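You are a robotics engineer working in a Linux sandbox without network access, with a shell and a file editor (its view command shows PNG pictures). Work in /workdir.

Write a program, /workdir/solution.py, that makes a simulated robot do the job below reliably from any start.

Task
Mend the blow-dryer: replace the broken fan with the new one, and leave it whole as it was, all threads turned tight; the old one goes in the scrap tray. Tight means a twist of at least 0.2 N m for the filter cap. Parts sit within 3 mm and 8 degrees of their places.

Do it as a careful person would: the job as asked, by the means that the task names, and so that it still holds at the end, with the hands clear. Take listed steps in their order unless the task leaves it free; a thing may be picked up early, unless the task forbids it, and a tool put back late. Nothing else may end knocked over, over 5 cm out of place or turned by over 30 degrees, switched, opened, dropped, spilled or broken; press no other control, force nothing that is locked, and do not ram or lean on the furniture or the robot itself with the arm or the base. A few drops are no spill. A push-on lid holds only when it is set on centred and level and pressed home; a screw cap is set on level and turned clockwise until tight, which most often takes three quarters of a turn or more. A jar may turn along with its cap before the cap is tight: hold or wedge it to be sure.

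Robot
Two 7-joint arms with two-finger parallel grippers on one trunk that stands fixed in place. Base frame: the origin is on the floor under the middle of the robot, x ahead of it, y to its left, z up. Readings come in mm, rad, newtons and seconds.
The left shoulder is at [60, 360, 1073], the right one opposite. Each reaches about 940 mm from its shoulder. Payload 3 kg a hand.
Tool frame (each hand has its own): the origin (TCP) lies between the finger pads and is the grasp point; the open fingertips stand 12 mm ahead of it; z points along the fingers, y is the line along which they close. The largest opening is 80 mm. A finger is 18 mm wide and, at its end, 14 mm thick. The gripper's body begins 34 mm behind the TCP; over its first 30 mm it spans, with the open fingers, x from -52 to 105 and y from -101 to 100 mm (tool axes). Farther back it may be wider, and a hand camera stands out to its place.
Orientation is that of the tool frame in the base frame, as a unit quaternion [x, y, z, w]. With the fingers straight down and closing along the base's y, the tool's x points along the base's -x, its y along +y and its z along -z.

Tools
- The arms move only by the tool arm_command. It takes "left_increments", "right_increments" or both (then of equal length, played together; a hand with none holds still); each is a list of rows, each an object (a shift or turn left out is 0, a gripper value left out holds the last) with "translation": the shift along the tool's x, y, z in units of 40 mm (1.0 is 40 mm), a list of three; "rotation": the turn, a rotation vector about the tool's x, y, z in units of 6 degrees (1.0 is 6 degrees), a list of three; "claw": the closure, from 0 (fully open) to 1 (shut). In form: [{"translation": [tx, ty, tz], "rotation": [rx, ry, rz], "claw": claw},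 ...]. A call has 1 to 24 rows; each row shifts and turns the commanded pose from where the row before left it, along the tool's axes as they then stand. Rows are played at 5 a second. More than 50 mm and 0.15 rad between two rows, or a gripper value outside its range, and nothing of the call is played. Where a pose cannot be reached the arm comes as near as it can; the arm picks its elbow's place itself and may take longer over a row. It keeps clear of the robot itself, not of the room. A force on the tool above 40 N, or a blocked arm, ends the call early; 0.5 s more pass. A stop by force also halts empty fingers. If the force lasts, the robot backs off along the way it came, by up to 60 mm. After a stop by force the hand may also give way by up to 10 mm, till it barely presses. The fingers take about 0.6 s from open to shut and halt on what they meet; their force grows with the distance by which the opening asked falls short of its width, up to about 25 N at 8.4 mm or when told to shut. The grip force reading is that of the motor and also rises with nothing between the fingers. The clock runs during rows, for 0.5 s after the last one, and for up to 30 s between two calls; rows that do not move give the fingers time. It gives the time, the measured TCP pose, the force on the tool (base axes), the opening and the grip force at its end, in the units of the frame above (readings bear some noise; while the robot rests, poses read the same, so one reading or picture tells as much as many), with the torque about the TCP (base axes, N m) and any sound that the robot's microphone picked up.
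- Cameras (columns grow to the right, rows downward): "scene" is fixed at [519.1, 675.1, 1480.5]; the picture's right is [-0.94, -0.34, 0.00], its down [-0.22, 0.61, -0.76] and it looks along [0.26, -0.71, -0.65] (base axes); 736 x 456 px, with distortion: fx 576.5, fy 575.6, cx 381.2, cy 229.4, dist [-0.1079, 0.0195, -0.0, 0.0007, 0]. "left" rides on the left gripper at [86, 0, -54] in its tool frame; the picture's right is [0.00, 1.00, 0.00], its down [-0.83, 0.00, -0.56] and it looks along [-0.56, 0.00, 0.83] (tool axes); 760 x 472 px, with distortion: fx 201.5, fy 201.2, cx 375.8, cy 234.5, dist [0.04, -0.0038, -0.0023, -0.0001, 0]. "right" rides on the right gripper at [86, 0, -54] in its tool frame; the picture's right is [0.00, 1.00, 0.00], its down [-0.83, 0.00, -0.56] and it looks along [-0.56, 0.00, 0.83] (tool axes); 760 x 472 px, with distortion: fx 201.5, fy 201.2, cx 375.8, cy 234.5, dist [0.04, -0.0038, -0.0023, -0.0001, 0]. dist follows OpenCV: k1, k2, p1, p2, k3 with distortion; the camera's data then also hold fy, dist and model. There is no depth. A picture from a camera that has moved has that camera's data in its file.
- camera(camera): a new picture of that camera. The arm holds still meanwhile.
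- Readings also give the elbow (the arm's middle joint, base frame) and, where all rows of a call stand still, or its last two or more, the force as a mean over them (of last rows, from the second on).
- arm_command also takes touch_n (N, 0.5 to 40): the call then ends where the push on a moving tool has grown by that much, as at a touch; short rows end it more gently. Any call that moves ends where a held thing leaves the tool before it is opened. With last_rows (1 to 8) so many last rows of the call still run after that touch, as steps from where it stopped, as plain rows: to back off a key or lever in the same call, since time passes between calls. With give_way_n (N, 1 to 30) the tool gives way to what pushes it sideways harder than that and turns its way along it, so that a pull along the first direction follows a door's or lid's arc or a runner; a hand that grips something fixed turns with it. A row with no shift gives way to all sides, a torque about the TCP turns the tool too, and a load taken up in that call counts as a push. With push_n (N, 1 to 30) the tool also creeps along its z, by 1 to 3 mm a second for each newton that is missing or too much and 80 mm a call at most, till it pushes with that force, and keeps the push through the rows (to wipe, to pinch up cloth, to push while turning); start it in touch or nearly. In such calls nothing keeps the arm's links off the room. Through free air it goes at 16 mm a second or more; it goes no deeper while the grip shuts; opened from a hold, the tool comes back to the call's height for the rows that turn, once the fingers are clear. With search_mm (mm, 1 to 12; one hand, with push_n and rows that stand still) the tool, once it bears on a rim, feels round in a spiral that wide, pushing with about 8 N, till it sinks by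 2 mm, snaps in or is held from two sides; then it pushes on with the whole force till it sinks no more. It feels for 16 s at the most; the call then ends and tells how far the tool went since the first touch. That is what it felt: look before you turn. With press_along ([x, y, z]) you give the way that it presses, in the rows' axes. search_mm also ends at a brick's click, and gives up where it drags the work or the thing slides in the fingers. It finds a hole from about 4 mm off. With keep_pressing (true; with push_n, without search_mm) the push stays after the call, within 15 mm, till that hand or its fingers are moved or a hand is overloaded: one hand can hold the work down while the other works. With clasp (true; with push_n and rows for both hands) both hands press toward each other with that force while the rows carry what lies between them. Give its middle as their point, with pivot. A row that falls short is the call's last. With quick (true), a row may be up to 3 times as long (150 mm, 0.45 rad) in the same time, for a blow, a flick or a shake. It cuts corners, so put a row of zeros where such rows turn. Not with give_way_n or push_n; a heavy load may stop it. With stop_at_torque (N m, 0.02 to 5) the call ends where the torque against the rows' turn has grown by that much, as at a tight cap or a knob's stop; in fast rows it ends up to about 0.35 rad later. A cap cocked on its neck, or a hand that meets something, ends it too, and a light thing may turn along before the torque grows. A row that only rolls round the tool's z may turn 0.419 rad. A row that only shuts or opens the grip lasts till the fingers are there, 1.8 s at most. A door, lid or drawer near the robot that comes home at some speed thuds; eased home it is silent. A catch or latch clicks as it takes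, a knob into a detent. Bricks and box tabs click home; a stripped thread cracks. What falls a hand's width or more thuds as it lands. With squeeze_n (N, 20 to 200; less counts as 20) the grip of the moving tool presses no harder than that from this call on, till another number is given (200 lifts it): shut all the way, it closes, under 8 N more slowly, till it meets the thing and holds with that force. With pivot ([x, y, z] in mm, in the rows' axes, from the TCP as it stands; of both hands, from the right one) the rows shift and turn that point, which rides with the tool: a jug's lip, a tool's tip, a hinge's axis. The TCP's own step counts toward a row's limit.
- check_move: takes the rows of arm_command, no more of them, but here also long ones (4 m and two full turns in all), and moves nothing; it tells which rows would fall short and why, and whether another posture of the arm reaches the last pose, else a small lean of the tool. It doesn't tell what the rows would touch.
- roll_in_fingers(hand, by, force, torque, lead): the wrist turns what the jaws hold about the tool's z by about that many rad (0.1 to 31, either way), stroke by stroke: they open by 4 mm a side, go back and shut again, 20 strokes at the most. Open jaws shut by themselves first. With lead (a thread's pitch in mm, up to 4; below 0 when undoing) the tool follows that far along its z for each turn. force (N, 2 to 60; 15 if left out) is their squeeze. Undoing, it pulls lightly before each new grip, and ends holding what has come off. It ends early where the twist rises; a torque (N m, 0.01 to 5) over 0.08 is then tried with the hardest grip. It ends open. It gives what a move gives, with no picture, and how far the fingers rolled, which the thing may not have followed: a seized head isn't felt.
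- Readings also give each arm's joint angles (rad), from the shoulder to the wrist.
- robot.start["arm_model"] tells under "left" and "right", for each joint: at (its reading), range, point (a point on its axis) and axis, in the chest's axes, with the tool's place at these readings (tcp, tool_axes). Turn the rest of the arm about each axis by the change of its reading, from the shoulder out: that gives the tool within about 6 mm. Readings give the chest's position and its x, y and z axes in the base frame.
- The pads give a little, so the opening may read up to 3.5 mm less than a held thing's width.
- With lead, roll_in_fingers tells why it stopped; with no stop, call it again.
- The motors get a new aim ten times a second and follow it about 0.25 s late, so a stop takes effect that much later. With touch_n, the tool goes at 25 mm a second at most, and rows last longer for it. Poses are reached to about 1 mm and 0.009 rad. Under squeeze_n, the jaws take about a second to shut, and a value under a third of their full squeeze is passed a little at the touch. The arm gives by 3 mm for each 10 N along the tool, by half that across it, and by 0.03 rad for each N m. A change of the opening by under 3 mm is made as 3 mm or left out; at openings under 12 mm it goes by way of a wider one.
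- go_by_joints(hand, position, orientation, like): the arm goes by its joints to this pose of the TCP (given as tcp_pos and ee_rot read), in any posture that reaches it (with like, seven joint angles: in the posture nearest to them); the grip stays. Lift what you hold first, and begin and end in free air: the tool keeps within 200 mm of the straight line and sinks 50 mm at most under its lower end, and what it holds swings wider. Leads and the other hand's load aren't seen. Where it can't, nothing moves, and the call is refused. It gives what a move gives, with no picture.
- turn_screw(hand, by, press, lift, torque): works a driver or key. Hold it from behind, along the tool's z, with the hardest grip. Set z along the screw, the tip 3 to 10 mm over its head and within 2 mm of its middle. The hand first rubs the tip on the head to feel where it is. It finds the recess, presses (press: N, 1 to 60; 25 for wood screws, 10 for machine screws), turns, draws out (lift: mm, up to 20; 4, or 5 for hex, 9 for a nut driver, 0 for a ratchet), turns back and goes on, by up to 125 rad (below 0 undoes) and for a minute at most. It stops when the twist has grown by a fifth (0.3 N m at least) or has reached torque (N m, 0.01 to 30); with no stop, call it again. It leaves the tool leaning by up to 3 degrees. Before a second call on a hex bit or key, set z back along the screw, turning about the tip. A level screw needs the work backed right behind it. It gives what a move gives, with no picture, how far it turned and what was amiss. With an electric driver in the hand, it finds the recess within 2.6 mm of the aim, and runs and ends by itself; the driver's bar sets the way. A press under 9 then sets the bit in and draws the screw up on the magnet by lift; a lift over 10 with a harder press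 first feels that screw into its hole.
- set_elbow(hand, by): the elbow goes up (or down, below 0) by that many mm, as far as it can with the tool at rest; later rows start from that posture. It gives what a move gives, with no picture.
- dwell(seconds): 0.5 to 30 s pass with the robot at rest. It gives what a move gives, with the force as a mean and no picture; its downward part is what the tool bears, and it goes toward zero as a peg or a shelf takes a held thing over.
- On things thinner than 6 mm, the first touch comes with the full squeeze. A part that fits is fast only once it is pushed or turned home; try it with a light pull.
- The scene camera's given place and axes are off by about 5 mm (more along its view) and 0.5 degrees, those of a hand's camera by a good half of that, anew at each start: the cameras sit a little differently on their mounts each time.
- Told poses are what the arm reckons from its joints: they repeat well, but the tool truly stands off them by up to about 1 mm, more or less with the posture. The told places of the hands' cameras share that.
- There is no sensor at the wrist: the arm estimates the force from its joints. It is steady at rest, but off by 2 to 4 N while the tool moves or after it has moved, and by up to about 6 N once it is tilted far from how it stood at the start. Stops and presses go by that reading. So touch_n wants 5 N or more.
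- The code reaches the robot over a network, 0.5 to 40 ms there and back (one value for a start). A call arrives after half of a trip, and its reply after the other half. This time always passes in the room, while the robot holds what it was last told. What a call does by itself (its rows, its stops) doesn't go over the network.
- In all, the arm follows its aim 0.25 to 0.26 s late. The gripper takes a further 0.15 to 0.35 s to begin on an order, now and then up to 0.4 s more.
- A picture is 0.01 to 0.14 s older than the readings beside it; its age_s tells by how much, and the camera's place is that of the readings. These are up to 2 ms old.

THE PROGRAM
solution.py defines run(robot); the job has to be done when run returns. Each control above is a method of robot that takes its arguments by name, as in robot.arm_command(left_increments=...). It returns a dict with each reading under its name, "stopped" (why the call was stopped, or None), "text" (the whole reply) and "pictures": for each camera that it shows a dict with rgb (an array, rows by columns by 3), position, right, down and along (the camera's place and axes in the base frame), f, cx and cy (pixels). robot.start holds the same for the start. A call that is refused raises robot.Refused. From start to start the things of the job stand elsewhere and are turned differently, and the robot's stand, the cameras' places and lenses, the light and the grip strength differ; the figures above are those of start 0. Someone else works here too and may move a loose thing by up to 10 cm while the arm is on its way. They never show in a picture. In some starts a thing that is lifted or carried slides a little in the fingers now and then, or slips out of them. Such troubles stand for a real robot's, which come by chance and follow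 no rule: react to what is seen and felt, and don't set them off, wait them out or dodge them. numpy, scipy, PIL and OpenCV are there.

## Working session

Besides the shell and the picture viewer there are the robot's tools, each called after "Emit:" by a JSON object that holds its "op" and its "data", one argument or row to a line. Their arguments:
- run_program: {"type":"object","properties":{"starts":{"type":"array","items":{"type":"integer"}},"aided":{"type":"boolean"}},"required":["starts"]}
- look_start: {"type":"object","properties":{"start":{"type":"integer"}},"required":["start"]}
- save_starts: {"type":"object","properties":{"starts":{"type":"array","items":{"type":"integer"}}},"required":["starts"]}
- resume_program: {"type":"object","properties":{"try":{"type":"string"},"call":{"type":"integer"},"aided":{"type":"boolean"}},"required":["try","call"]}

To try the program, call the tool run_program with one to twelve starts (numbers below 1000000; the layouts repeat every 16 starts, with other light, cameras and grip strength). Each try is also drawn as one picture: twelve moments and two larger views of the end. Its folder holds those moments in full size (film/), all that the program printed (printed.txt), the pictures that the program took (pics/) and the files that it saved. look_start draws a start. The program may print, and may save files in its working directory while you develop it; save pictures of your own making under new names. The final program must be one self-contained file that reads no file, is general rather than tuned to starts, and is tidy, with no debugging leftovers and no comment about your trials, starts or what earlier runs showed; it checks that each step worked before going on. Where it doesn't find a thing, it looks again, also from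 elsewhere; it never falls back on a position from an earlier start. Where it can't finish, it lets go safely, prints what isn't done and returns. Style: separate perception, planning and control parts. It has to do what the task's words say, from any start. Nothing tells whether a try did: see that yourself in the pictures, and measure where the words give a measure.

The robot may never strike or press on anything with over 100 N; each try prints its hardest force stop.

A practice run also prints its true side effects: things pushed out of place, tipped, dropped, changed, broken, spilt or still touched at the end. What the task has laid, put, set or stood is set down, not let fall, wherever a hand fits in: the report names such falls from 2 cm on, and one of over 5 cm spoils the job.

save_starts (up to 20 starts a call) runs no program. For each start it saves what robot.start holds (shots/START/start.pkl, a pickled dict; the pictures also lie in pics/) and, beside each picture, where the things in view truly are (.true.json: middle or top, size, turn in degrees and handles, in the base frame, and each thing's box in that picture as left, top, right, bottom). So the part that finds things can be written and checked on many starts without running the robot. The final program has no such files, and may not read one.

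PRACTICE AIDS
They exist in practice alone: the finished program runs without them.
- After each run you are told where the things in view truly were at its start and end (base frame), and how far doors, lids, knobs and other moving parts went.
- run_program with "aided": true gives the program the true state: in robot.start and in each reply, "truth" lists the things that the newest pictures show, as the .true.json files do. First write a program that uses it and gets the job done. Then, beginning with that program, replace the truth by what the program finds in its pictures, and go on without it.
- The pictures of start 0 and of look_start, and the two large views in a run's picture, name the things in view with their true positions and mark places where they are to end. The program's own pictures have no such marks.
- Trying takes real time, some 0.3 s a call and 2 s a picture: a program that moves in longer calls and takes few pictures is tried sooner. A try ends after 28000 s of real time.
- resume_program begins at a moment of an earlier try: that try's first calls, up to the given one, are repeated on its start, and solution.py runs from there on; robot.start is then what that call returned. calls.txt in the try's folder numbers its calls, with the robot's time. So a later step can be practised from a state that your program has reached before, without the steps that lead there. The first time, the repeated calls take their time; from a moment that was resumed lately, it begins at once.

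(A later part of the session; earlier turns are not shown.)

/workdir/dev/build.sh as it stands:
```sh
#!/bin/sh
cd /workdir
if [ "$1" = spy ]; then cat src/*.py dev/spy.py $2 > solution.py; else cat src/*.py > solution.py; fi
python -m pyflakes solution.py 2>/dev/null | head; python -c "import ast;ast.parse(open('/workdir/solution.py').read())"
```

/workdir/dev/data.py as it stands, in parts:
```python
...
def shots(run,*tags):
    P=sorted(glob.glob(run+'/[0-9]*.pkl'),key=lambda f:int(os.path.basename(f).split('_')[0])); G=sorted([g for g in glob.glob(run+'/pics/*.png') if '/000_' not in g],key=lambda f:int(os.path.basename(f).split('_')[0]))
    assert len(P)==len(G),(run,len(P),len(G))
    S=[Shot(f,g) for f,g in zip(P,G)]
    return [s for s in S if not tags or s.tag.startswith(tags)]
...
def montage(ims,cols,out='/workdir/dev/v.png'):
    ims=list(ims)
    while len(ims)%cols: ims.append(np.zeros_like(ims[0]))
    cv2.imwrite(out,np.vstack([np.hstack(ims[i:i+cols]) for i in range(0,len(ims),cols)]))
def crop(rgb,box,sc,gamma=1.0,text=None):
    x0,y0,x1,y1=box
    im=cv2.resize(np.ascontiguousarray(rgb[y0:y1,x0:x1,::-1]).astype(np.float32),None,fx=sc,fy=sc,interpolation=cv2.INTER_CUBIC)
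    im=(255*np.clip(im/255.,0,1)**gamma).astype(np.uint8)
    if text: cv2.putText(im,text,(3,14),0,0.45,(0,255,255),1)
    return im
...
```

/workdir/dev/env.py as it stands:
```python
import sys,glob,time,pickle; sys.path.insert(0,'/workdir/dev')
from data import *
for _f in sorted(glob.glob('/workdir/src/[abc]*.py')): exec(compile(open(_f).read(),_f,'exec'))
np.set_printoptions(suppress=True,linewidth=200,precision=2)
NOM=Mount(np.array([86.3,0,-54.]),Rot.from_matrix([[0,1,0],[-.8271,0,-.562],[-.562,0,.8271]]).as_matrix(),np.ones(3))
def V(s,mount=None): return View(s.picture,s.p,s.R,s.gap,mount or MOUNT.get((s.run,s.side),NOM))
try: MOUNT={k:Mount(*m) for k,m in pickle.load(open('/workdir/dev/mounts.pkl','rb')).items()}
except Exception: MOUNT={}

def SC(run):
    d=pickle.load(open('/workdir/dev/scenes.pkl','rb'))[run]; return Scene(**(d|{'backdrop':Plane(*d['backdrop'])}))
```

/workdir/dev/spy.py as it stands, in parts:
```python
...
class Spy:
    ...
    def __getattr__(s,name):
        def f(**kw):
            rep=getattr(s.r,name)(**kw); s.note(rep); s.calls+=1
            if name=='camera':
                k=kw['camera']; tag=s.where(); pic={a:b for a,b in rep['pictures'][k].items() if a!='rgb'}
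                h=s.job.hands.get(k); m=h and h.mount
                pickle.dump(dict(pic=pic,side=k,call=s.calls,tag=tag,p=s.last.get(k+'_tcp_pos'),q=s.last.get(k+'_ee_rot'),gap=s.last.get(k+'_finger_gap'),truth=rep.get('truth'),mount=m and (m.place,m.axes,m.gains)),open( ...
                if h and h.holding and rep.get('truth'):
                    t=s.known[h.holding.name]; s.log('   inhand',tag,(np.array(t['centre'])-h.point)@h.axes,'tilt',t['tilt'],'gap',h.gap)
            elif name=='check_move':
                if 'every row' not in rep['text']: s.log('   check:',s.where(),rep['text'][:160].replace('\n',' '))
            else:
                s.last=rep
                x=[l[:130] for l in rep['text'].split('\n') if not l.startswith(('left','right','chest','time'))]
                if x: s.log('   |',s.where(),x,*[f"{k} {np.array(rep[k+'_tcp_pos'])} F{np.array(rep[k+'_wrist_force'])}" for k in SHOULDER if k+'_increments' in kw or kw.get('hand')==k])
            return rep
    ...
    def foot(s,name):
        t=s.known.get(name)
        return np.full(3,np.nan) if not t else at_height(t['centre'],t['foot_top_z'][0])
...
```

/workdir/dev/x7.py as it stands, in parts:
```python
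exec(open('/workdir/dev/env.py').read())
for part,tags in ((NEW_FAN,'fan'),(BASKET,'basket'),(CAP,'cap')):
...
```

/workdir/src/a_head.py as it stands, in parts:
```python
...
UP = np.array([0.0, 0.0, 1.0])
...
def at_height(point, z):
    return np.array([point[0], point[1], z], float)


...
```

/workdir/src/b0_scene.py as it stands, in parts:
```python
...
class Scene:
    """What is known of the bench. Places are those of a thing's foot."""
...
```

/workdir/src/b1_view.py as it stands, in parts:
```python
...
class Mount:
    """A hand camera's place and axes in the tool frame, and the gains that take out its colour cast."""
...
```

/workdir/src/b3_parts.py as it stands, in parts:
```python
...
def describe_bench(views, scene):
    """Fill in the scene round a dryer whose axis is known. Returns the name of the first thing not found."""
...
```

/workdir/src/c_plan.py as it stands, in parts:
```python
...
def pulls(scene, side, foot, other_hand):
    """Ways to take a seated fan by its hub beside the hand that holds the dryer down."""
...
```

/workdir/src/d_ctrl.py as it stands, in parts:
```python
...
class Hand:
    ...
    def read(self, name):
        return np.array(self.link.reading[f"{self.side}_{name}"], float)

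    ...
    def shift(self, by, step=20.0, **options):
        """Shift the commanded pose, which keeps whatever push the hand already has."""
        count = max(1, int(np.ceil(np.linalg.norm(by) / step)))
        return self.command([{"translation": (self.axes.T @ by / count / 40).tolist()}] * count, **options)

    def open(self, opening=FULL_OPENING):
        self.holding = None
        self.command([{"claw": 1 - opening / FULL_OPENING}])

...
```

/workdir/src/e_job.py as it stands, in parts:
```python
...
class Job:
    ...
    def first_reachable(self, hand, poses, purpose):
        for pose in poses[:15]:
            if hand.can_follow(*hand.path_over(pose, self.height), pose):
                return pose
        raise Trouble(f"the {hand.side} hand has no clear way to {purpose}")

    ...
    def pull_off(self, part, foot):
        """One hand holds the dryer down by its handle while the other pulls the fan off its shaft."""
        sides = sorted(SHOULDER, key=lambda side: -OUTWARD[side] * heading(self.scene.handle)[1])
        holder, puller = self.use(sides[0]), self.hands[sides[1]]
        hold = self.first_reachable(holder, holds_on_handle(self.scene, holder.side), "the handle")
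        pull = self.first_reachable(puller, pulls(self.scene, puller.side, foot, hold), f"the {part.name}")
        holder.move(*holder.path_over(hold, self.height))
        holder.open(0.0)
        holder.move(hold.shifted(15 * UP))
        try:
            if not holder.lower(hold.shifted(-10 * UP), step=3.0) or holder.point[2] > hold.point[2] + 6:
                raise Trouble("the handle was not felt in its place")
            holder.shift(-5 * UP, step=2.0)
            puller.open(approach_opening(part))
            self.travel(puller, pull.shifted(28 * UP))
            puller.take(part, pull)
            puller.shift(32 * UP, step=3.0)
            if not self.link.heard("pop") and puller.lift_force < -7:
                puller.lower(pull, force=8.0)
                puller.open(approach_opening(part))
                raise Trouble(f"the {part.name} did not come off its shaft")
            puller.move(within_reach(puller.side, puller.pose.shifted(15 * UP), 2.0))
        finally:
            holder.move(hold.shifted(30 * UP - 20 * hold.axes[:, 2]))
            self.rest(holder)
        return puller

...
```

```bash
cd /workdir; cut -c1-250 runs/020_start0/log.txt | head -50; echo; cut -c1-250 runs/020_start2/log.txt | sed -n 18,32p
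```

```text
4 find_dryer  [777.4 111.  740.7]  q 0.50 0.3s
24 find_seated filter cap [777.9 111.  858. ] err [-0.1 -1.  -0. ] tilt 0 q 0.35 0.3s
24 find_handle  65.0  q 0.35 0.1s
24 find_tray  (array([807.5, -19.1, 740. ]), 1.0)  q 0.28 0.4s
24 find_standing new fan [660.5 148.3 740. ] err [-0.5 -0.7 -0. ] tilt 0 q 0.14 2.0s
30 find_seated filter cap [777.8 111.2 858. ] err [-0.2 -0.8  0. ] tilt 0 q 0.34 0.2s
37    | setaside-takeoff-liftoff-filter ['fingers rolled: -14.137', 'strokes: 6', 'stopped: it has come off its thread and is still held'] left [778.6 112.6 906.9] F[0.5 0.5 0.3]
39 first_reachable left a bare spot on the mat -> Pose(point=array([677.9,  51. , 777. ]), yaw=0, lean=0.0)
42    | setaside-park-setdown-filter ["stopped in row 8 (left hand): the force on the tool changed by as much as was asked; the commanded pose now lies on the row's line"] left [677.8  50.6 777.7] F[-1.  -0.1  1.1]
45 find_standing filter cap [677.2  50.7 740. ] err [ 0.2 -0.3 -0. ] tilt 0 q 0.37 0.0s
51 find_seated lint basket [778.4 112.5 864. ] err [ 0.4 -0.5  0. ] tilt 0 q 0.28 0.4s
61 first_reachable left a bare spot on the mat -> Pose(point=array([707.9, 231. , 768.5]), yaw=0, lean=0.0)
64    | setaside-park-setdown-lint ["stopped in row 9 (left hand): the force on the tool changed by as much as was asked; the commanded pose now lies on the row's line"] left [708.3 230.9 768.8] F[-0.5  0.5  2.5]
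67 find_standing lint basket [706.7 231.7 740. ] err [-0.3 -0.3 -0. ] tilt 0 q 0.34 0.0s
73 find_seated broken fan [778.6 112.5 871.6] err [-0.4 -0.5  0.6] tilt 0 q 0.30 0.1s
74 first_reachable left the handle -> Pose(point=array([800.8, 162.9, 859.8]), yaw=-80, lean=45)
75    check: takeoff-pulloff-firstreachable-broken right hand would fall short: row 4, 5, 6 (row 4: the arm would meet the other arm; short by 30.0 mm and 0.052 rad; no clear posture reaches the last pose from h
76    check: takeoff-pulloff-firstreachable-broken right hand would fall short: row 4, 5, 6 (row 4: the arm would meet the other arm; short by 18.0 mm and 0.035 rad; no clear posture reaches the last pose from h
77    check: takeoff-pulloff-firstreachable-broken right hand would fall short: row 4, 5, 6 (row 4: the arm would meet the other arm; short by 11.0 mm and 0.017 rad; no clear posture reaches the last pose from h
78    check: takeoff-pulloff-firstreachable-broken right hand would fall short: row 5, 6 (row 5: the arm would meet the other arm; short by 117.0 mm and 0.262 rad; no clear posture reaches the last pose from her
79    check: takeoff-pulloff-firstreachable-broken right hand would fall short: row 4, 5, 6 (row 4: the arm would meet the other arm; short by 23.0 mm and 0.052 rad; no clear posture reaches the last pose from h
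80    check: takeoff-pulloff-firstreachable-broken right hand would fall short: row 4, 5, 6 (row 4: the arm would meet the other arm; short by 16.0 mm and 0.035 rad; no clear posture reaches the last pose from h
81    check: takeoff-pulloff-firstreachable-broken right hand would fall short: row 5, 6 (row 5: the arm would meet the other arm; short by 104.0 mm and 0.262 rad; no clear posture reaches the last pose from her
82    check: takeoff-pulloff-firstreachable-broken right hand would fall short: row 4, 5, 6 (row 4: the arm would meet the other arm; short by 42.0 mm and 0.052 rad; no clear posture reaches the last pose from h
83    check: takeoff-pulloff-firstreachable-broken right hand would fall short: row 4, 5, 6 (row 4: the arm would meet the other arm; short by 25.0 mm and 0.035 rad; no clear posture reaches the last pose from h
83 TROUBLE the right hand has no clear way to the broken fan
91 find_seated broken fan [778.3 112.4 872.1] err [-0.7 -0.6  1.1] tilt 0 q 0.30 0.1s
92 first_reachable left the handle -> Pose(point=array([800.8, 162.9, 859.8]), yaw=-80, lean=45)
93    check: takeoff-pulloff-firstreachable-broken right hand would fall short: row 4, 5, 6 (row 4: the arm would meet the other arm; short by 29.0 mm and 0.052 rad; no clear posture reaches the last pose from h
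94    check: takeoff-pulloff-firstreachable-broken right hand would fall short: row 4, 5, 6 (row 4: the arm would meet the other arm; short by 18.0 mm and 0.035 rad; no clear posture reaches the last pose from h
95    check: takeoff-pulloff-firstreachable-broken right hand would fall short: row 4, 5, 6 (row 4: the arm would meet the other arm; short by 10.0 mm and 0.017 rad; no clear posture reaches the last pose from h
96    check: takeoff-pulloff-firstreachable-broken right hand would fall short: row 5, 6 (row 5: the arm would meet the other arm; short by 117.0 mm and 0.262 rad; no clear posture reaches the last pose from her
97    check: takeoff-pulloff-firstreachable-broken right hand would fall short: row 4, 5, 6 (row 4: the arm would meet the other arm; short by 23.0 mm and 0.052 rad; no clear posture reaches the last pose from h
98    check: takeoff-pulloff-firstreachable-broken right hand would fall short: row 4, 5, 6 (row 4: the arm would meet the other arm; short by 16.0 mm and 0.035 rad; no clear posture reaches the last pose from h
99    check: takeoff-pulloff-firstreachable-broken right hand would fall short: row 5, 6 (row 5: the arm would meet the other arm; short by 104.0 mm and 0.262 rad; no clear posture reaches the last pose from her
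100    check: takeoff-pulloff-firstreachable-broken right hand would fall short: row 4, 5, 6 (row 4: the arm would meet the other arm; short by 39.0 mm and 0.052 rad; no clear posture reaches the last pose from h
101    check: takeoff-pulloff-firstreachable-broken right hand would fall short: row 4, 5, 6 (row 4: the arm would meet the other arm; short by 24.0 mm and 0.035 rad; no clear posture reaches the last pose from h
101 TROUBLE the right hand has no clear way to the broken fan
109 find_seated broken fan [778.6 112.3 871.6] err [-0.4 -0.7  0.6] tilt 0 q 0.30 0.1s
110 first_reachable left the handle -> Pose(point=array([800.8, 162.9, 859.8]), yaw=-80, lean=45)
111    check: takeoff-pulloff-firstreachable-broken right hand would fall short: row 4, 5, 6 (row 4: the arm would meet the other arm; short by 30.0 mm and 0.052 rad; no clear posture reaches the last pose from h
112    check: takeoff-pulloff-firstreachable-broken right hand would fall short: row 4, 5, 6 (row 4: the arm would meet the other arm; short by 18.0 mm and 0.035 rad; no clear posture reaches the last pose from h
113    check: takeoff-pulloff-firstreachable-broken right hand would fall short: row 4, 5, 6 (row 4: the arm would meet the other arm; short by 10.0 mm and 0.017 rad; no clear posture reaches the last pose from h
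114    check: takeoff-pulloff-firstreachable-broken right hand would fall short: row 5, 6 (row 5: the arm would meet the other arm; short by 117.0 mm and 0.262 rad; no clear posture reaches the last pose from her
115    check: takeoff-pulloff-firstreachable-broken right hand would fall short: row 4, 5, 6 (row 4: the arm would meet the other arm; short by 23.0 mm and 0.052 rad; no clear posture reaches the last pose from h
116    check: takeoff-pulloff-firstreachable-broken right hand would fall short: row 4, 5, 6 (row 4: the arm would meet the other arm; short by 16.0 mm and 0.035 rad; no clear posture reaches the last pose from h
117    check: takeoff-pulloff-firstreachable-broken right hand would fall short: row 5, 6 (row 5: the arm would meet the other arm; short by 104.0 mm and 0.262 rad; no clear posture reaches the last pose from her
118    check: takeoff-pulloff-firstreachable-broken right hand would fall short: row 4, 5, 6 (row 4: the arm would meet the other arm; short by 46.0 mm and 0.07 rad; no clear posture reaches the last pose from he
119    check: takeoff-pulloff-firstreachable-broken right hand would fall short: row 4, 5, 6 (row 4: the arm would meet the other arm; short by 29.0 mm and 0.035 rad; no clear posture reaches the last pose from h
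119 TROUBLE the right hand has no clear way to the broken fan

74    check: takeoff-pulloff-firstreachable-broken right hand would fall short: row 4, 5, 6 (row 4: the arm would meet the other arm; short by 29.0 mm and 0.07 rad; no clear posture reaches the last pose from he
75    check: takeoff-pulloff-firstreachable-broken right hand would fall short: row 4, 5, 6 (row 4: the arm would meet the other arm; short by 23.0 mm and 0.07 rad; no clear posture reaches the last pose from he
76    check: takeoff-pulloff-firstreachable-broken right hand would fall short: row 4, 5, 6 (row 4: the arm would meet the other arm; short by 26.0 mm and 0.087 rad; no clear posture reaches the last pose from h
77    check: takeoff-pulloff-firstreachable-broken right hand would fall short: row 4, 5, 6 (row 4: the arm would meet the other arm; short by 12.0 mm and 0.035 rad; no clear posture reaches the last pose from h
78    check: takeoff-pulloff-firstreachable-broken right hand would fall short: row 5, 6 (row 5: the arm would meet the other arm; short by 102.0 mm and 0.384 rad; no clear posture reaches the last pose from her
79    check: takeoff-pulloff-firstreachable-broken right hand would fall short: row 4, 5, 6 (row 4: the arm would meet the other arm; short by 26.0 mm and 0.052 rad; no clear posture reaches the last pose from h
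80    check: takeoff-pulloff-firstreachable-broken right hand would fall short: row 4, 5, 6 (row 4: the arm would meet the other arm; short by 13.0 mm and 0.035 rad; no clear posture reaches the last pose from h
81    check: takeoff-pulloff-firstreachable-broken right hand would fall short: row 5, 6 (row 5: the arm would meet the other arm; short by 103.0 mm and 0.297 rad; no clear posture reaches the last pose from her
82    check: takeoff-pulloff-firstreachable-broken right hand would fall short: row 5, 6 (row 5: the arm would meet the other arm; short by 92.0 mm and 0.279 rad; no clear posture reaches the last pose from here
83    check: takeoff-pulloff-firstreachable-broken right hand would fall short: row 5, 6 (row 5: the arm would meet the other arm; short by 59.0 mm and 0.209 rad; no clear posture reaches the last pose from here
84    check: takeoff-pulloff-firstreachable-broken right hand would fall short: row 4, 5, 6 (row 4: the arm would meet the other arm; short by 47.0 mm and 0.087 rad; no clear posture reaches the last pose from h
85    check: takeoff-pulloff-firstreachable-broken right hand would fall short: row 5, 6 (row 5: the arm would meet the other arm; short by 79.0 mm and 0.314 rad; no clear posture reaches the last pose from here
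86    check: takeoff-pulloff-firstreachable-broken right hand would fall short: row 5, 6 (row 5: the arm would meet the other arm; short by 62.0 mm and 0.227 rad; no clear posture reaches the last pose from here
87    check: takeoff-pulloff-firstreachable-broken right hand would fall short: row 4, 5, 6 (row 4: the arm would meet the other arm; short by 30.0 mm and 0.052 rad; no clear posture reaches the last pose from h
87 TROUBLE the right hand has no clear way to the broken fan
```

```bash
cd /workdir; python - <<'E'
def sub(f,a,b):
    s=open(f).read(); assert s.count(a)==1,(f,a,s.count(a)); open(f,'w').write(s.replace(a,b))
f='/workdir/src/e_job.py'
l='''        pull = self.first_reachable(puller, pulls(self.scene, puller.side, foot, hold), f"the {part.name}")
'''
sub(f,l,'')
sub(f,'''            holder.shift(-5 * UP, step=2.0)
''','''            holder.shift(-5 * UP, step=2.0)
    '''+l)
sub('/workdir/dev/spy.py','''x=[l[:130] for l''','''x=[l.replace("the force on the tool changed by as much as was asked; the commanded pose now lies on the row's line",'touch')[:130] for l''')
E
dev/build.sh spy
```

```text
(no output)
```

Emit:
{"op": "run_program", "data": {
  "starts": [0,2,3,10],
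  "aided": true
}}

```text
start 0: the program ran to its end; ended at 540 s after 333 calls; force stops 0; side effects: none; picture: runs/021_start0/film.png
truly, at the start (base frame, mm): new fan middle [661.0, 149.0, 752.0], turned -91.0 degrees; filter cap middle [778.0, 112.0, 884.0], turned -25.0 degrees; scrap tray top [808.0, -18.0, 744.0], turned -90.0 degrees; cord inlet middle [646.0, 355.0, 750.0], turned -90.0 degrees; little pot middle [663.0, -156.0, 753.0], turned -90.0 degrees; capacitor middle [638.0, 435.0, 750.0], turned -90.0 degrees; little pot middle [663.0, -236.0, 753.0], turned -90.0 degrees; little funnel middle [753.0, -116.0, 762.0], turned -90.0 degrees; square lotion bottle middle [758.0, -183.0, 779.0], turned -82.0 degrees; switch block middle [646.0, 506.0, 750.0], turned -90.0 degrees
truly, at the end (base frame, mm): lint basket middle [778.0, 113.0, 883.0], turned 74.0 degrees; filter cap middle [778.0, 112.0, 884.0], turned -28.0 degrees; broken fan middle [792.0, -34.0, 756.0], turned -65.0 degrees; scrap tray top [809.0, -18.0, 744.0], turned -90.0 degrees; capacitor middle [638.0, 435.0, 750.0], turned -90.0 degrees; cord inlet middle [646.0, 355.0, 750.0], turned -90.0 degrees; pot lid middle [663.0, -406.0, 746.0], turned -90.0 degrees; little pot middle [663.0, -236.0, 753.0], turned -90.0 degrees; cold shot button middle [716.0, 506.0, 750.0], turned -90.0 degrees; bottle cap middle [758.0, -456.0, 748.0], turned -90.0 degrees; little pot middle [663.0, -156.0, 753.0], turned -90.0 degrees; kit caddy middle [788.0, -321.0, 754.0], turned -90.0 degrees; top shell middle [780.0, 398.0, 763.0], turned -90.0 degrees; square lotion bottle middle [758.0, -183.0, 779.0], turned -82.0 degrees
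Trying again because the lint basket did not stay in one place.
The blow-dryer is mended.

start 2: the program ran to its end; ended at 341 s after 197 calls; force stops 0; side effects: none; picture: runs/021_start2/film.png
truly, at the start (base frame, mm): new fan middle [791.0, 228.0, 752.0], turned -83.0 degrees; filter cap middle [728.0, 62.0, 884.0], turned -25.0 degrees; scrap tray top [758.0, -68.0, 744.0], turned -90.0 degrees; cord inlet middle [596.0, 305.0, 750.0], turned -90.0 degrees; little funnel middle [703.0, -166.0, 762.0], turned -90.0 degrees; little pot middle [613.0, -206.0, 753.0], turned -90.0 degrees; capacitor middle [588.0, 385.0, 750.0], turned -90.0 degrees; square lotion bottle middle [708.0, -233.0, 779.0], turned -82.0 degrees; blow-dryer body middle [750.0, 108.0, 813.0], turned -25.0 degrees; little pot middle [613.0, -286.0, 753.0], turned -90.0 degrees; square shampoo bottle middle [788.0, -166.0, 779.0], turned -82.0 degrees; switch block middle [596.0, 457.0, 750.0], turned -90.0 degrees; scrap tray middle [758.0, -68.0, 753.0], turned -90.0 degrees; top shell middle [730.0, 348.0, 763.0], turned -90.0 degrees; square spray bottle middle [788.0, -233.0, 779.0], turned -82.0 degrees; cold shot button middle [666.0, 457.0, 750.0], turned -90.0 degrees
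truly, at the end (base frame, mm): lint basket middle [729.0, 64.0, 883.0], turned -24.0 degrees; filter cap middle [729.0, 63.0, 884.0], turned -26.0 degrees; broken fan middle [760.0, -67.0, 756.0], turned -114.0 degrees; scrap tray top [761.0, -67.0, 744.0], turned -90.0 degrees; capacitor middle [588.0, 385.0, 750.0], turned -90.0 degrees; cord inlet middle [596.0, 305.0, 750.0], turned -90.0 degrees; pot lid middle [613.0, -456.0, 746.0], turned -90.0 degrees; little pot middle [613.0, -286.0, 753.0], turned -90.0 degrees; cold shot button middle [666.0, 457.0, 750.0], turned -90.0 degrees; little pot middle [613.0, -206.0, 753.0], turned -90.0 degrees; square lotion bottle middle [708.0, -233.0, 779.0], turned -82.0 degrees; kit caddy middle [738.0, -371.0, 754.0], turned -90.0 degrees; top shell middle [730.0, 348.0, 763.0], turned -90.0 degrees; bottle cap middle [708.0, -506.0, 748.0], turned -90.0 degrees; bottom shell middle [690.0, 543.0, 771.0], turned -90.0 degrees; little funnel middle [703.0, -166.0, 762.0], turned -90.0 degrees
The blow-dryer is mended.

start 3: the program ran to its end; ended at 353 s after 200 calls; force stops 0; side effects: none; picture: runs/021_start3/film.png
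truly, at the start (base frame, mm): lint basket middle [778.0, 12.0, 883.0], turned -25.0 degrees; new fan middle [680.0, 128.0, 752.0], turned -111.0 degrees; filter cap middle [778.0, 12.0, 884.0], turned -25.0 degrees; scrap tray top [808.0, -118.0, 744.0], turned -90.0 degrees; little pot middle [663.0, -256.0, 753.0], turned -90.0 degrees; cord inlet middle [646.0, 255.0, 750.0], turned -90.0 degrees; square lotion bottle middle [758.0, -283.0, 779.0], turned -82.0 degrees; little pot middle [663.0, -336.0, 753.0], turned -90.0 degrees; little funnel middle [753.0, -216.0, 762.0], turned -90.0 degrees; capacitor middle [638.0, 335.0, 750.0], turned -90.0 degrees; blow-dryer body middle [800.0, 58.0, 813.0], turned -25.0 degrees; top shell middle [780.0, 298.0, 763.0], turned -90.0 degrees; square spray bottle middle [838.0, -283.0, 779.0], turned -82.0 degrees; square shampoo bottle middle [838.0, -216.0, 779.0], turned -82.0 degrees; switch block middle [646.0, 406.0, 750.0], turned -90.0 degrees; cold shot button middle [716.0, 406.0, 750.0], turned -90.0 degrees
truly, at the end (base frame, mm): lint basket middle [778.0, 12.0, 883.0], turned -37.0 degrees; filter cap middle [778.0, 12.0, 884.0], turned -28.0 degrees; broken fan middle [801.0, -115.0, 756.0], turned -115.0 degrees; scrap tray top [809.0, -119.0, 744.0], turned -90.0 degrees; capacitor middle [638.0, 335.0, 750.0], turned -90.0 degrees; switch block middle [646.0, 406.0, 750.0], turned -90.0 degrees; little pot middle [663.0, -336.0, 753.0], turned -90.0 degrees; cord inlet middle [646.0, 255.0, 750.0], turned -90.0 degrees; little pot middle [663.0, -256.0, 753.0], turned -90.0 degrees; pot lid middle [663.0, -506.0, 746.0], turned -90.0 degrees; cold shot button middle [716.0, 406.0, 750.0],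 turned -90.0 degrees; square lotion bottle middle [758.0, -283.0, 779.0], turned -82.0 degrees; bottom shell middle [740.0, 493.0, 771.0], turned -90.0 degrees; little funnel middle [753.0, -216.0, 762.0], turned -90.0 degrees; kit caddy middle [788.0, -421.0, 754.0], turned -90.0 degrees; top shell middle [780.0, 298.0, 763.0], turned -90.0 degrees
The blow-dryer is mended.

start 10: the program ran to its end; ended at 332 s after 209 calls; force stops 0; side effects: sd fan old was dropped, not set down; picture: runs/021_start10/film.png
truly, at the start (base frame, mm): new fan middle [687.0, -9.0, 752.0], turned -83.0 degrees; filter cap middle [778.0, -88.0, 884.0], turned -25.0 degrees; scrap tray top [808.0, -218.0, 744.0], turned -90.0 degrees; capacitor middle [638.0, 235.0, 750.0], turned -90.0 degrees; switch block middle [646.0, 307.0, 750.0], turned -90.0 degrees; cold shot button middle [716.0, 307.0, 750.0], turned -90.0 degrees; cord inlet middle [646.0, 155.0, 750.0], turned -90.0 degrees; top shell middle [780.0, 198.0, 763.0], turned -90.0 degrees; bottom shell middle [740.0, 393.0, 771.0], turned -90.0 degrees; mouth grille middle [732.0, 520.0, 761.0], turned 0.0 degrees; blow-dryer body middle [800.0, -42.0, 813.0], turned -25.0 degrees; travel dryer leaflet middle [985.0, 395.0, 873.0], turned -90.0 degrees; little pot middle [663.0, -356.0, 753.0], turned -90.0 degrees; heater middle [828.0, 530.0, 760.0], turned -180.0 degrees
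truly, at the end (base frame, mm): lint basket middle [698.0, -219.0, 759.0], turned -64.0 degrees; new fan middle [687.0, -9.0, 752.0], turned -83.0 degrees; filter cap middle [678.0, -148.0, 766.0], turned 154.0 degrees; broken fan middle [603.0, -164.0, 752.0], turned -82.0 degrees; scrap tray top [808.0, -218.0, 744.0], turned -90.0 degrees; switch block middle [646.0, 307.0, 750.0], turned -90.0 degrees; little pot middle [663.0, -356.0, 753.0], turned -90.0 degrees; little pot middle [663.0, -436.0, 753.0], turned -90.0 degrees; capacitor middle [638.0, 235.0, 750.0], turned -90.0 degrees; cold shot button middle [716.0, 307.0, 750.0], turned -90.0 degrees; square lotion bottle middle [758.0, -383.0, 779.0], turned -82.0 degrees; little funnel middle [753.0, -316.0, 762.0], turned -90.0 degrees; bottom shell middle [740.0, 393.0, 771.0], turned -90.0 degrees; mouth grille middle [732.0, 520.0, 761.0], turned 0.0 degrees; cord inlet middle [646.0, 155.0, 750.0], turned -90.0 degrees; pot lid middle [663.0, -606.0, 746.0], turned -90.0 degrees
Trying again because the broken fan slipped out of the fingers.
Stopped because the broken fan was not found standing on the bench. Not done: put the broken fan in the scrap tray; press the new fan on; put the lint basket back; screw the filter cap tight.
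```

```bash
cd /workdir; cut -c1-220 runs/021_start10/log.txt | sed -n 6,60p; echo; cut -c1-220 runs/021_start0/log.txt | sed -n 14,90p
```

```text
30 find_seated filter cap [777.8 -88.2 858.1] err [-0.2 -0.2  0.1] tilt 0 q 0.38 0.2s
35    | setaside-takeoff-liftoff-filter ['fingers rolled: -13.439', 'strokes: 5', 'stopped: it has come off its thread and is still held'] right [778.8 -87.2 905.9] F[ 0.4 -0.1 -0.3]
37 first_reachable right a bare spot on the mat -> Pose(point=array([ 677.8, -148.2,  777.2]), yaw=0, lean=0.0)
41    | setaside-park-setdown-filter ['stopped in row 9 (right hand): touch, as far along as the tool got'] right [ 677.8 -148.3  776.9] F[1.4 0.8 0.4]
44 find_standing filter cap [ 678.1 -148.1  740.2] err [ 0.1 -0.1  0.2] tilt 0 q 0.44 0.0s
50 find_seated lint basket [778.6 -87.4 864.1] err [-0.4 -0.4  0.1] tilt 0 q 0.30 0.4s
59 first_reachable right a bare spot on the mat -> Pose(point=array([ 697.8, -218.2,  768.7]), yaw=-40, lean=0.0)
62    | setaside-park-setdown-lint ['stopped in row 9 (right hand): touch, as far along as the tool got'] right [ 698.5 -218.6  769. ] F[ 1.2  0.1 -0.2]
65 find_standing lint basket [ 697.2 -217.8  740.2] err [-0.8  1.2  0.2] tilt 0 q 0.31 0.0s
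71 find_seated broken fan [778.7 -87.2 871.7] err [-0.3 -0.2  0.7] tilt 0 q 0.37 0.2s
73 first_reachable left the handle -> Pose(point=array([800.3, -36.1, 860. ]), yaw=-80, lean=45)
77    | scrap-takeoff-pulloff-broken ['stopped in row 8 (left hand): touch, as far along as the tool got'] left [800.3 -35.7 860.4] F[ 0.5 -3.3  2.7]
79 first_reachable right the broken fan -> Pose(point=array([778.7, -87.2, 899.2]), yaw=60, lean=15)
90    | scrap-takeoff-pulloff-broken ['heard: pop'] right [777.7 -88.  930.6] F[ 1.9  0.9 -0.2]
94 first_reachable right the tray -> Pose(point=array([ 808. , -219.2,  773.9]), yaw=140, lean=8)
96    inhand scrap-trayhasstayed-broken [ 3.3 -0.2 14.9] tilt 7 gap 12.8
96 find_tray  (array([ 806.8, -217.3,  740.2]), -1.0)  q 0.47 0.2s
98    inhand scrap-trayhasstayed-broken [ 3.4 -0.1 15.3] tilt 7 gap 12.8
98 find_tray  None  q 0.47 0.2s
108    inhand scrap-trayhasstayed-tour-broken [ 3.  -0.2 15.6] tilt 15 gap 12.8
110    inhand scrap-trayhasstayed-tour-broken [ 3.4 -0.2 15.5] tilt 15 gap 12.8
112    inhand scrap-trayhasstayed-tour-broken [ 3.3 -0.2 15.6] tilt 16 gap 12.8
112 find_tray  (array([ 808.2, -219.1,  740.2]), -1.0)  q 0.28 0.4s
113 first_reachable right the tray -> Pose(point=array([ 808.2, -219.1,  773.9]), yaw=140, lean=8)
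115    inhand scrap-trayhasstayed-broken [ 3.6 -0.5 14.6] tilt 7 gap 12.8
115 find_tray  (array([ 806.7, -217.5,  740.2]), -1.0)  q 0.46 0.2s
117    inhand scrap-trayhasstayed-broken [ 3.2 -0.6 15.1] tilt 7 gap 12.8
117 find_tray  None  q 0.46 0.2s
127    inhand scrap-trayhasstayed-tour-broken [ 3.7 -0.1 14.9] tilt 15 gap 12.8
129    inhand scrap-trayhasstayed-tour-broken [ 3.6 -0.4 15.2] tilt 15 gap 12.8
131    inhand scrap-trayhasstayed-tour-broken [ 3.9 -0.4 15.6] tilt 16 gap 12.8
131 find_tray  (array([ 807.7, -219.1,  740.2]), -1.0)  q 0.28 0.4s
132 first_reachable right the tray -> Pose(point=array([ 807.7, -219.1,  773.9]), yaw=140, lean=8)
134    inhand scrap-trayhasstayed-broken [ 3.4 -0.3 15.2] tilt 7 gap 12.8
134 find_tray  (array([ 806.3, -217.1,  740.2]), -1.0)  q 0.46 0.2s
136    inhand scrap-trayhasstayed-broken [ 3.1 -0.5 15. ] tilt 6 gap 12.9
136 find_tray  None  q 0.46 0.2s
146    inhand scrap-trayhasstayed-tour-broken [ 2.2 -0.5 15.3] tilt 12 gap 12.8
148    inhand scrap-trayhasstayed-tour-broken [ 2.2  0.2 18.2] tilt 10 gap 12.4
150    inhand scrap-trayhasstayed-tour-broken [ 2.1 -0.2 17.9] tilt 11 gap 12.4
150 find_tray  (array([ 807.9, -219.3,  740.2]), -1.0)  q 0.28 0.4s
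151 first_reachable right the tray -> Pose(point=array([ 807.9, -219.3,  773.9]), yaw=140, lean=8)
153    inhand scrap-trayhasstayed-broken [ 2.2  0.1 17.9] tilt 2 gap 12.4
153 find_tray  (array([ 806.4, -217.2,  740.2]), -1.0)  q 0.49 0.2s
155    inhand scrap-trayhasstayed-broken [ 2.2 -0.2 18. ] tilt 3 gap 12.4
155 find_tray  None  q 0.49 0.2s
164    | scrap-trayhasstayed-tour-broken ['heard: thud', 'stopped in row 8 (right hand): the held thing left the tool; the commanded pose is now the measured one'] right [ 628.9 -135.8  994.6] F[ 2.1 -1.6  1. ]
164 TROUBLE the broken fan slipped out of the fingers
180 find_standing broken fan None TRUTH [ 603. -164.  740.] tilt 0 q 0.09 1.6s
194 find_standing broken fan None TRUTH [ 603. -164.  740.] tilt 0 q 0.09 1.5s
208 find_standing broken fan None TRUTH [ 603. -164.  740.] tilt 0 q 0.10 1.6s
209 END 331.6 {'new fan': ([687.0, -9.0, 752.0], 0), 'filter cap': ([678.0, -148.0, 766.0], 0), 'scrap tray': ([808.0, -218.0, 744.0], None), 'lint basket': ([698.0, -219.0, 759.0], 0), 'broken fan': ([603.0, -164.0, 752

65 find_standing lint basket [707.1 230.7 740. ] err [ 0.1 -0.3  0. ] tilt 0 q 0.34 0.0s
71 find_seated broken fan [778.5 112.4 872. ] err [-0.5 -0.6  1. ] tilt 0 q 0.31 0.1s
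72 first_reachable left the handle -> Pose(point=array([800.8, 163. , 859.9]), yaw=-80, lean=45)
76    | scrap-takeoff-pulloff-broken ['stopped in row 7 (left hand): touch, as far along as the tool got'] left [800.9 163.8 860.7] F[-2.5 -1.   1.2]
78 first_reachable right the broken fan -> Pose(point=array([778.5, 112.4, 900. ]), yaw=50, lean=22)
85    | scrap-takeoff-pulloff-broken ['heard: pop'] right [779.  113.4 931.2] F[-0.3 -0.2 -0.5]
89 first_reachable right the tray -> Pose(point=array([792.6, -34.4, 772. ]), yaw=10, lean=22)
91    inhand scrap-trayhasstayed-broken [ 7.1  0.6 15.2] tilt 2 gap 13.0
91 find_tray  (array([807.7, -19.2, 740. ]), 1.0)  q 0.39 0.2s
93    inhand scrap-trayhasstayed-broken [ 7.1  0.4 14.9] tilt 1 gap 13.0
93 find_tray  (array([809.2, -18.8, 740. ]), -1.0)  q 0.38 0.2s
95    | scrap-setdown-broken ['stopped in row 9 (right hand): touch, as far along as the tool got'] right [792.9 -34.5 772.8] F[-1.   0.   0.1]
99 find_tray  (array([810.5, -18.5, 740. ]), 1.0)  q 0.41 0.2s
100 find_standing broken fan [796.2 -34.  740. ] err [ 4.2 -0.  -4. ] tilt 0 q 0.28 0.0s
107 find_motor  [778.3 112.6 870.8]  q 0.56 0.1s
108 plan_grasp new fan -> ('left', Pose(point=array([660.4, 148.4, 765.5]), yaw=-30, lean=0))
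110 find_standing new fan [661.2 146.4 740. ] err [ 0.2 -2.6  0. ] tilt 0 q 0.38 0.0s
113 find_standing new fan [661.6 147.8 740. ] err [ 0.6 -1.2  0. ] tilt 0 q 0.37 0.0s
122    inhand puton-insert-new [ 0.4  0.6 13.3] tilt 1 gap 13.0
122 find_held new fan [ 0.7  0.3 25.8] ref [-0.2  0.  25.8] q 0.35 0.0s
126    | puton-insert-new ['stopped in row 7 (left hand): touch, as far along as the tool got'] left [778.7 112.5 898.2] F[-1.3  0.2  1.9]
134    | puton-presshome-new ['heard: snap'] left [780.6 111.6 895.7] F[-5.1  1.4 21.8]
143 find_seated new fan [778.4 112.6 871.7] err [ 0.4 -0.4  0.7] tilt 0 q 0.51 0.1s
144 plan_grasp lint basket -> ('left', Pose(point=array([707.1, 230.7, 768.5]), yaw=0, lean=0))
146 find_standing lint basket [707.  230.8 740. ] err [-0.  -0.2  0. ] tilt 0 q 0.36 0.0s
149 find_standing lint basket None TRUTH [739. 283. 740.] tilt 0 q 0.36 0.0s
163 find_standing lint basket [ 791.8 -110.   740. ] err [  52.8 -393.     0. ] tilt 0 q 0.19 1.6s
164 plan_grasp lint basket -> ('left', Pose(point=array([ 791.8, -110. ,  771.5]), yaw=-40, lean=35))
166 find_standing lint basket [ 790.5 -104.8  740. ] err [  51.5 -387.8    0. ] tilt 0 q 0.19 0.0s
169 find_standing lint basket None TRUTH [739. 283. 740.] tilt 0 q 0.12 0.0s
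183 find_standing lint basket [ 791.5 -110.2  740. ] err [  52.5 -393.2    0. ] tilt 0 q 0.15 1.6s
184 plan_grasp lint basket -> ('left', Pose(point=array([ 791.5, -110.2,  771.5]), yaw=-40, lean=35))
186 find_standing lint basket None TRUTH [739. 283. 740.] tilt 0 q 0.18 0.0s
200 find_standing lint basket [ 791.8 -110.6  740. ] err [  52.8 -393.6    0. ] tilt 0 q 0.19 1.6s
201 plan_grasp lint basket -> ('left', Pose(point=array([ 791.8, -110.6,  771.5]), yaw=-40, lean=35))
203 find_standing lint basket None TRUTH [739. 283. 740.] tilt 0 q 0.19 0.0s
217 find_standing lint basket [ 792.2 -110.6  740. ] err [  53.2 -393.6    0. ] tilt 0 q 0.18 1.6s
218 plan_grasp lint basket -> ('left', Pose(point=array([ 792.2, -110.6,  771.5]), yaw=-40, lean=35))
220 find_standing lint basket [ 790.5 -104.2  740. ] err [  51.5 -387.2    0. ] tilt 0 q 0.19 0.0s
223 find_standing lint basket None TRUTH [739. 283. 740.] tilt 0 q 0.07 0.0s
237 find_standing lint basket [ 792.4 -110.9  740. ] err [  53.4 -393.9    0. ] tilt 0 q 0.13 1.5s
237 TROUBLE the lint basket did not stay in one place
240 plan_grasp lint basket -> ('left', Pose(point=array([ 792.4, -110.9,  771.5]), yaw=-40, lean=35))
242 find_standing lint basket None TRUTH [739. 283. 740.] tilt 0 q 0.19 0.0s
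256 find_standing lint basket [ 791.7 -110.2  740. ] err [  52.7 -393.2    0. ] tilt 0 q 0.13 1.5s
257 plan_grasp lint basket -> ('left', Pose(point=array([ 791.7, -110.2,  771.5]), yaw=-40, lean=35))
259 find_standing lint basket None TRUTH [739. 283. 740.] tilt 0 q 0.19 0.0s
273 find_standing lint basket [739.1 282.3 740. ] err [ 0.1 -0.7  0. ] tilt 0 q 0.20 1.6s
274 plan_grasp lint basket -> ('left', Pose(point=array([739.1, 282.3, 768.5]), yaw=-95, lean=0))
276 find_standing lint basket [738.5 283.4 740. ] err [-0.5  0.4  0. ] tilt 0 q 0.45 0.0s
279 find_standing lint basket [739.5 284.1 740. ] err [0.5 1.1 0. ] tilt 0 q 0.27 0.0s
290    inhand puton-insert-lint [-0.5 -0.5  9.9] tilt 1 gap 45.3
290 find_held lint basket [-0.9 -0.2 28.4] ref [ 0.1  0.  28.5] q 0.32 0.2s
296    | puton-insert-lint ['stopped in row 13 (left hand): touch, as far along as the tool got'] left [778.2 111.9 892.7] F[-2.1 -0.9  3.3]
304 find_seated lint basket [778.9 112.5 863.7] err [-0.1  0.5 -0.3] tilt 0 q 0.27 0.5s
305 plan_grasp filter cap -> ('left', Pose(point=array([668.5,  41. , 777. ]), yaw=0, lean=0))
307 find_standing filter cap [668.6  41.2 740. ] err [-0.4 -0.8  0. ] tilt 0 q 0.46 0.0s
310 find_standing filter cap [668.5  41.1 740. ] err [-0.5 -0.9  0. ] tilt 0 q 0.41 0.0s
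318    inhand puton-insert-filter [ 0.1 -0.2 11.9] tilt 0 gap 58.6
318 find_held filter cap [-0.3  0.1 37.3] ref [-0.2 -0.  37.3] q 0.43 0.1s
323    | puton-insert-filter ['stopped in row 16 (left hand): touch, as far along as the tool got'] left [778.6 112.6 901.8] F[-2.2 -0.9  2.9]
324    | puton-filter ['fingers rolled: 12.706', 'strokes: 6', 'stopped: the twist at the wrist rose to the torque asked for'] left [777.2 112.9 896.1] F[ 0.5 -1.   1.6]
332 find_seated filter cap [777.8 111.6 857.8] err [-0.2 -0.4 -0.2] tilt 0 q 0.34 0.3s
333 END 539.7 {'new fan': ([778.0, 112.0, 883.0], 0), 'filter cap': ([778.0, 112.0, 884.0], 0), 'scrap tray': ([809.0, -18.0, 744.0], None), 'bottle cap': ([758.0, -456.0, 748.0], 0), 'lint basket': ([778.0, 113.0, 883.0
```

View /workdir/runs/021_start10/film.png

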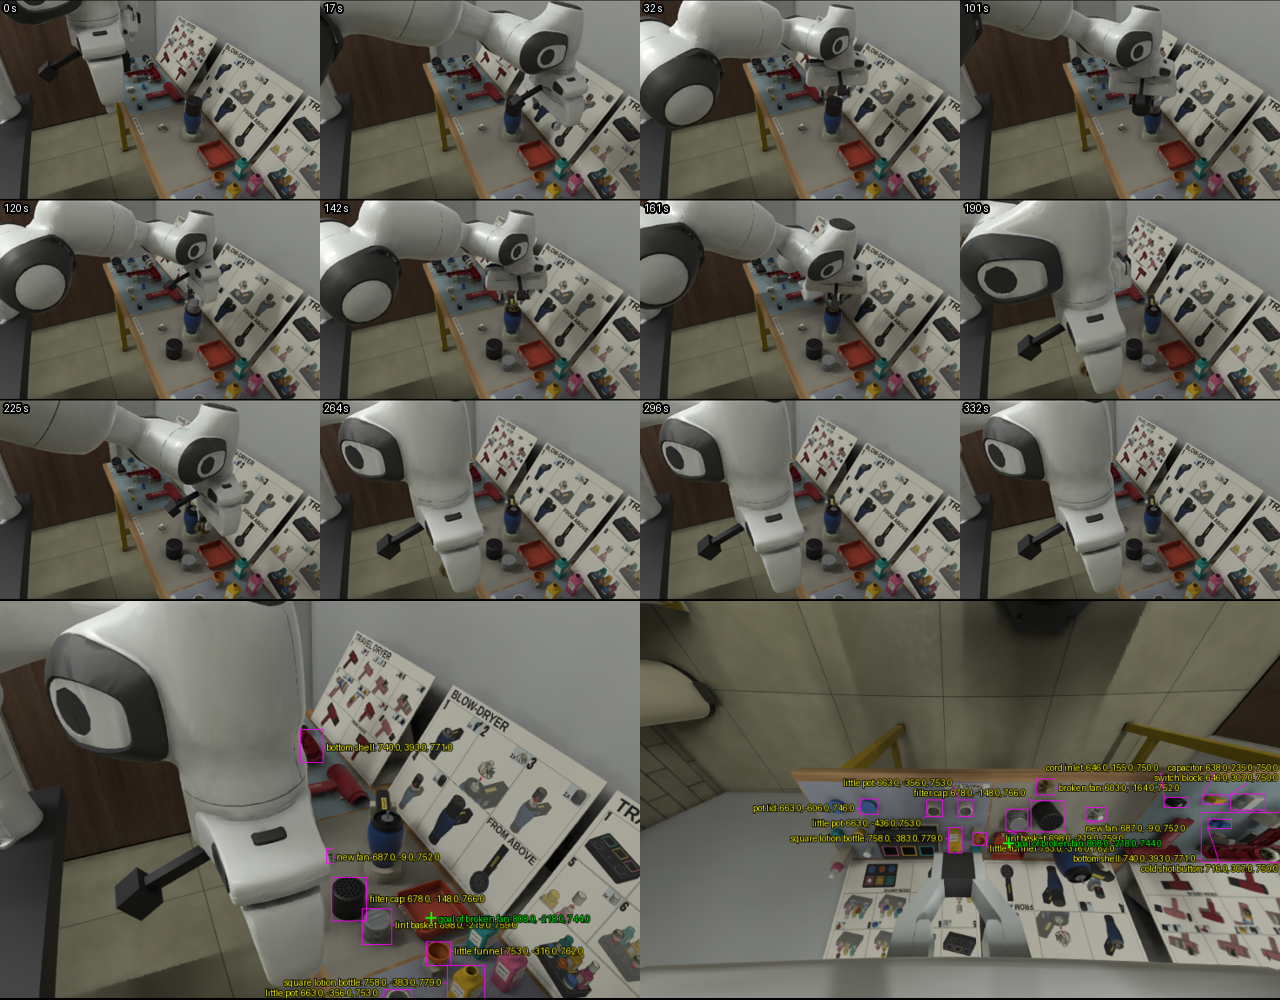

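```bash
cd /workdir; python - <<'E'
s=open('dev/env.py').read()
s=s.replace("mount or MOUNT.get((s.run,s.side),NOM))","mount or (Mount(*s.mount) if getattr(s,'mount',None) else MOUNT.get((s.run,s.side),NOM)))")
s+='''
_SCN={}
def scene_of(run):
    if run not in _SCN:
        S=shots(run,'survey'); c=at_height(next(s for s in S[::-1] if 'filter cap' in s.T).foot('filter cap'),740)
        sc=Scene(c,0); describe_bench([V(s) for s in S if 'lookat' not in s.tag and getattr(s,'mount',None)],sc); _SCN[run]=sc
    return _SCN[run]
def at(run,*calls): return [s for s in shots(run) if s.call in calls]
'''
open('dev/env.py','w').write(s)
E
ls runs/021_start10/*.pkl | sed -n 1,200p | xargs -n1 basename | tr '\n' ' ' | cut -c1-2500; cat > dev/x5.py <<'E'
exec(open('/workdir/dev/env.py').read())
r='/workdir/runs/021_start10'; r0='/workdir/runs/021_start0'
S=at(r,96,98)+[s for s in shots(r) if 170<s.call<=180][-4:]+[s for s in shots(r0) if 149<s.call<=163]
montage([crop(s.rgb,(130,20,630,400),1,0.9,s.name) for s in S],3)
E
python dev/x5.py
```

```text
003_survey-.pkl 004_survey-.pkl 007_survey-tour-.pkl 009_survey-tour-.pkl 011_survey-tour-.pkl 014_survey-tour-.pkl 016_survey-tour-.pkl 018_survey-tour-.pkl 021_survey-inspect-lookatdryer-filter.pkl 024_survey-inspect-lookatdryer-filter.pkl 027_takeoff-inspect-lookatdryer-filter.pkl 030_takeoff-inspect-lookatdryer-filter.pkl 044_setaside-hasstayed-filter.pkl 047_takeoff-inspect-lookatdryer-lint.pkl 050_takeoff-inspect-lookatdryer-lint.pkl 065_setaside-hasstayed-lint.pkl 068_takeoff-inspect-lookatdryer-broken.pkl 071_takeoff-inspect-lookatdryer-broken.pkl 096_scrap-trayhasstayed-broken.pkl 098_scrap-trayhasstayed-broken.pkl 101_scrap-trayhasstayed-tour-broken.pkl 103_scrap-trayhasstayed-tour-broken.pkl 105_scrap-trayhasstayed-tour-broken.pkl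 108_scrap-trayhasstayed-tour-broken.pkl 110_scrap-trayhasstayed-tour-broken.pkl 112_scrap-trayhasstayed-tour-broken.pkl 115_scrap-trayhasstayed-broken.pkl 117_scrap-trayhasstayed-broken.pkl 120_scrap-trayhasstayed-tour-broken.pkl 122_scrap-trayhasstayed-tour-broken.pkl 124_scrap-trayhasstayed-tour-broken.pkl 127_scrap-trayhasstayed-tour-broken.pkl 129_scrap-trayhasstayed-tour-broken.pkl 131_scrap-trayhasstayed-tour-broken.pkl 134_scrap-trayhasstayed-broken.pkl 136_scrap-trayhasstayed-broken.pkl 139_scrap-trayhasstayed-tour-broken.pkl 141_scrap-trayhasstayed-tour-broken.pkl 143_scrap-trayhasstayed-tour-broken.pkl 146_scrap-trayhasstayed-tour-broken.pkl 148_scrap-trayhasstayed-tour-broken.pkl 150_scrap-trayhasstayed-tour-broken.pkl 153_scrap-trayhasstayed-broken.pkl 155_scrap-trayhasstayed-broken.pkl 158_scrap-trayhasstayed-tour-broken.pkl 160_scrap-trayhasstayed-tour-broken.pkl 162_scrap-trayhasstayed-tour-broken.pkl 169_trackdown-search-tour-broken.pkl 171_trackdown-search-tour-broken.pkl 173_trackdown-search-tour-broken.pkl 176_trackdown-search-tour-broken.pkl 178_trackdown-search-tour-broken.pkl 180_trackdown-search-tour-broken.pkl 183_trackdown-search-tour-broken.pkl 185_trackdown-search-tour-broken.pkl 187_trackdown-search-tour-broken.pkl 190_trackdown-search-tour-broken.pkl 192_trackdown-search-tour-broken.pkl 194_trackdown-search-tour-broken.pkl 197_trackdown-search-tour-broken.pkl 199_trackdown-search-tour-broken.pkl 201_trackdown-search-tour-broken.pkl 204_trackdown-search-tour-broken.pkl 206_trackdown-search-tour-broken.pkl 208_trackdown-search-tour-broken.pkl 
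```

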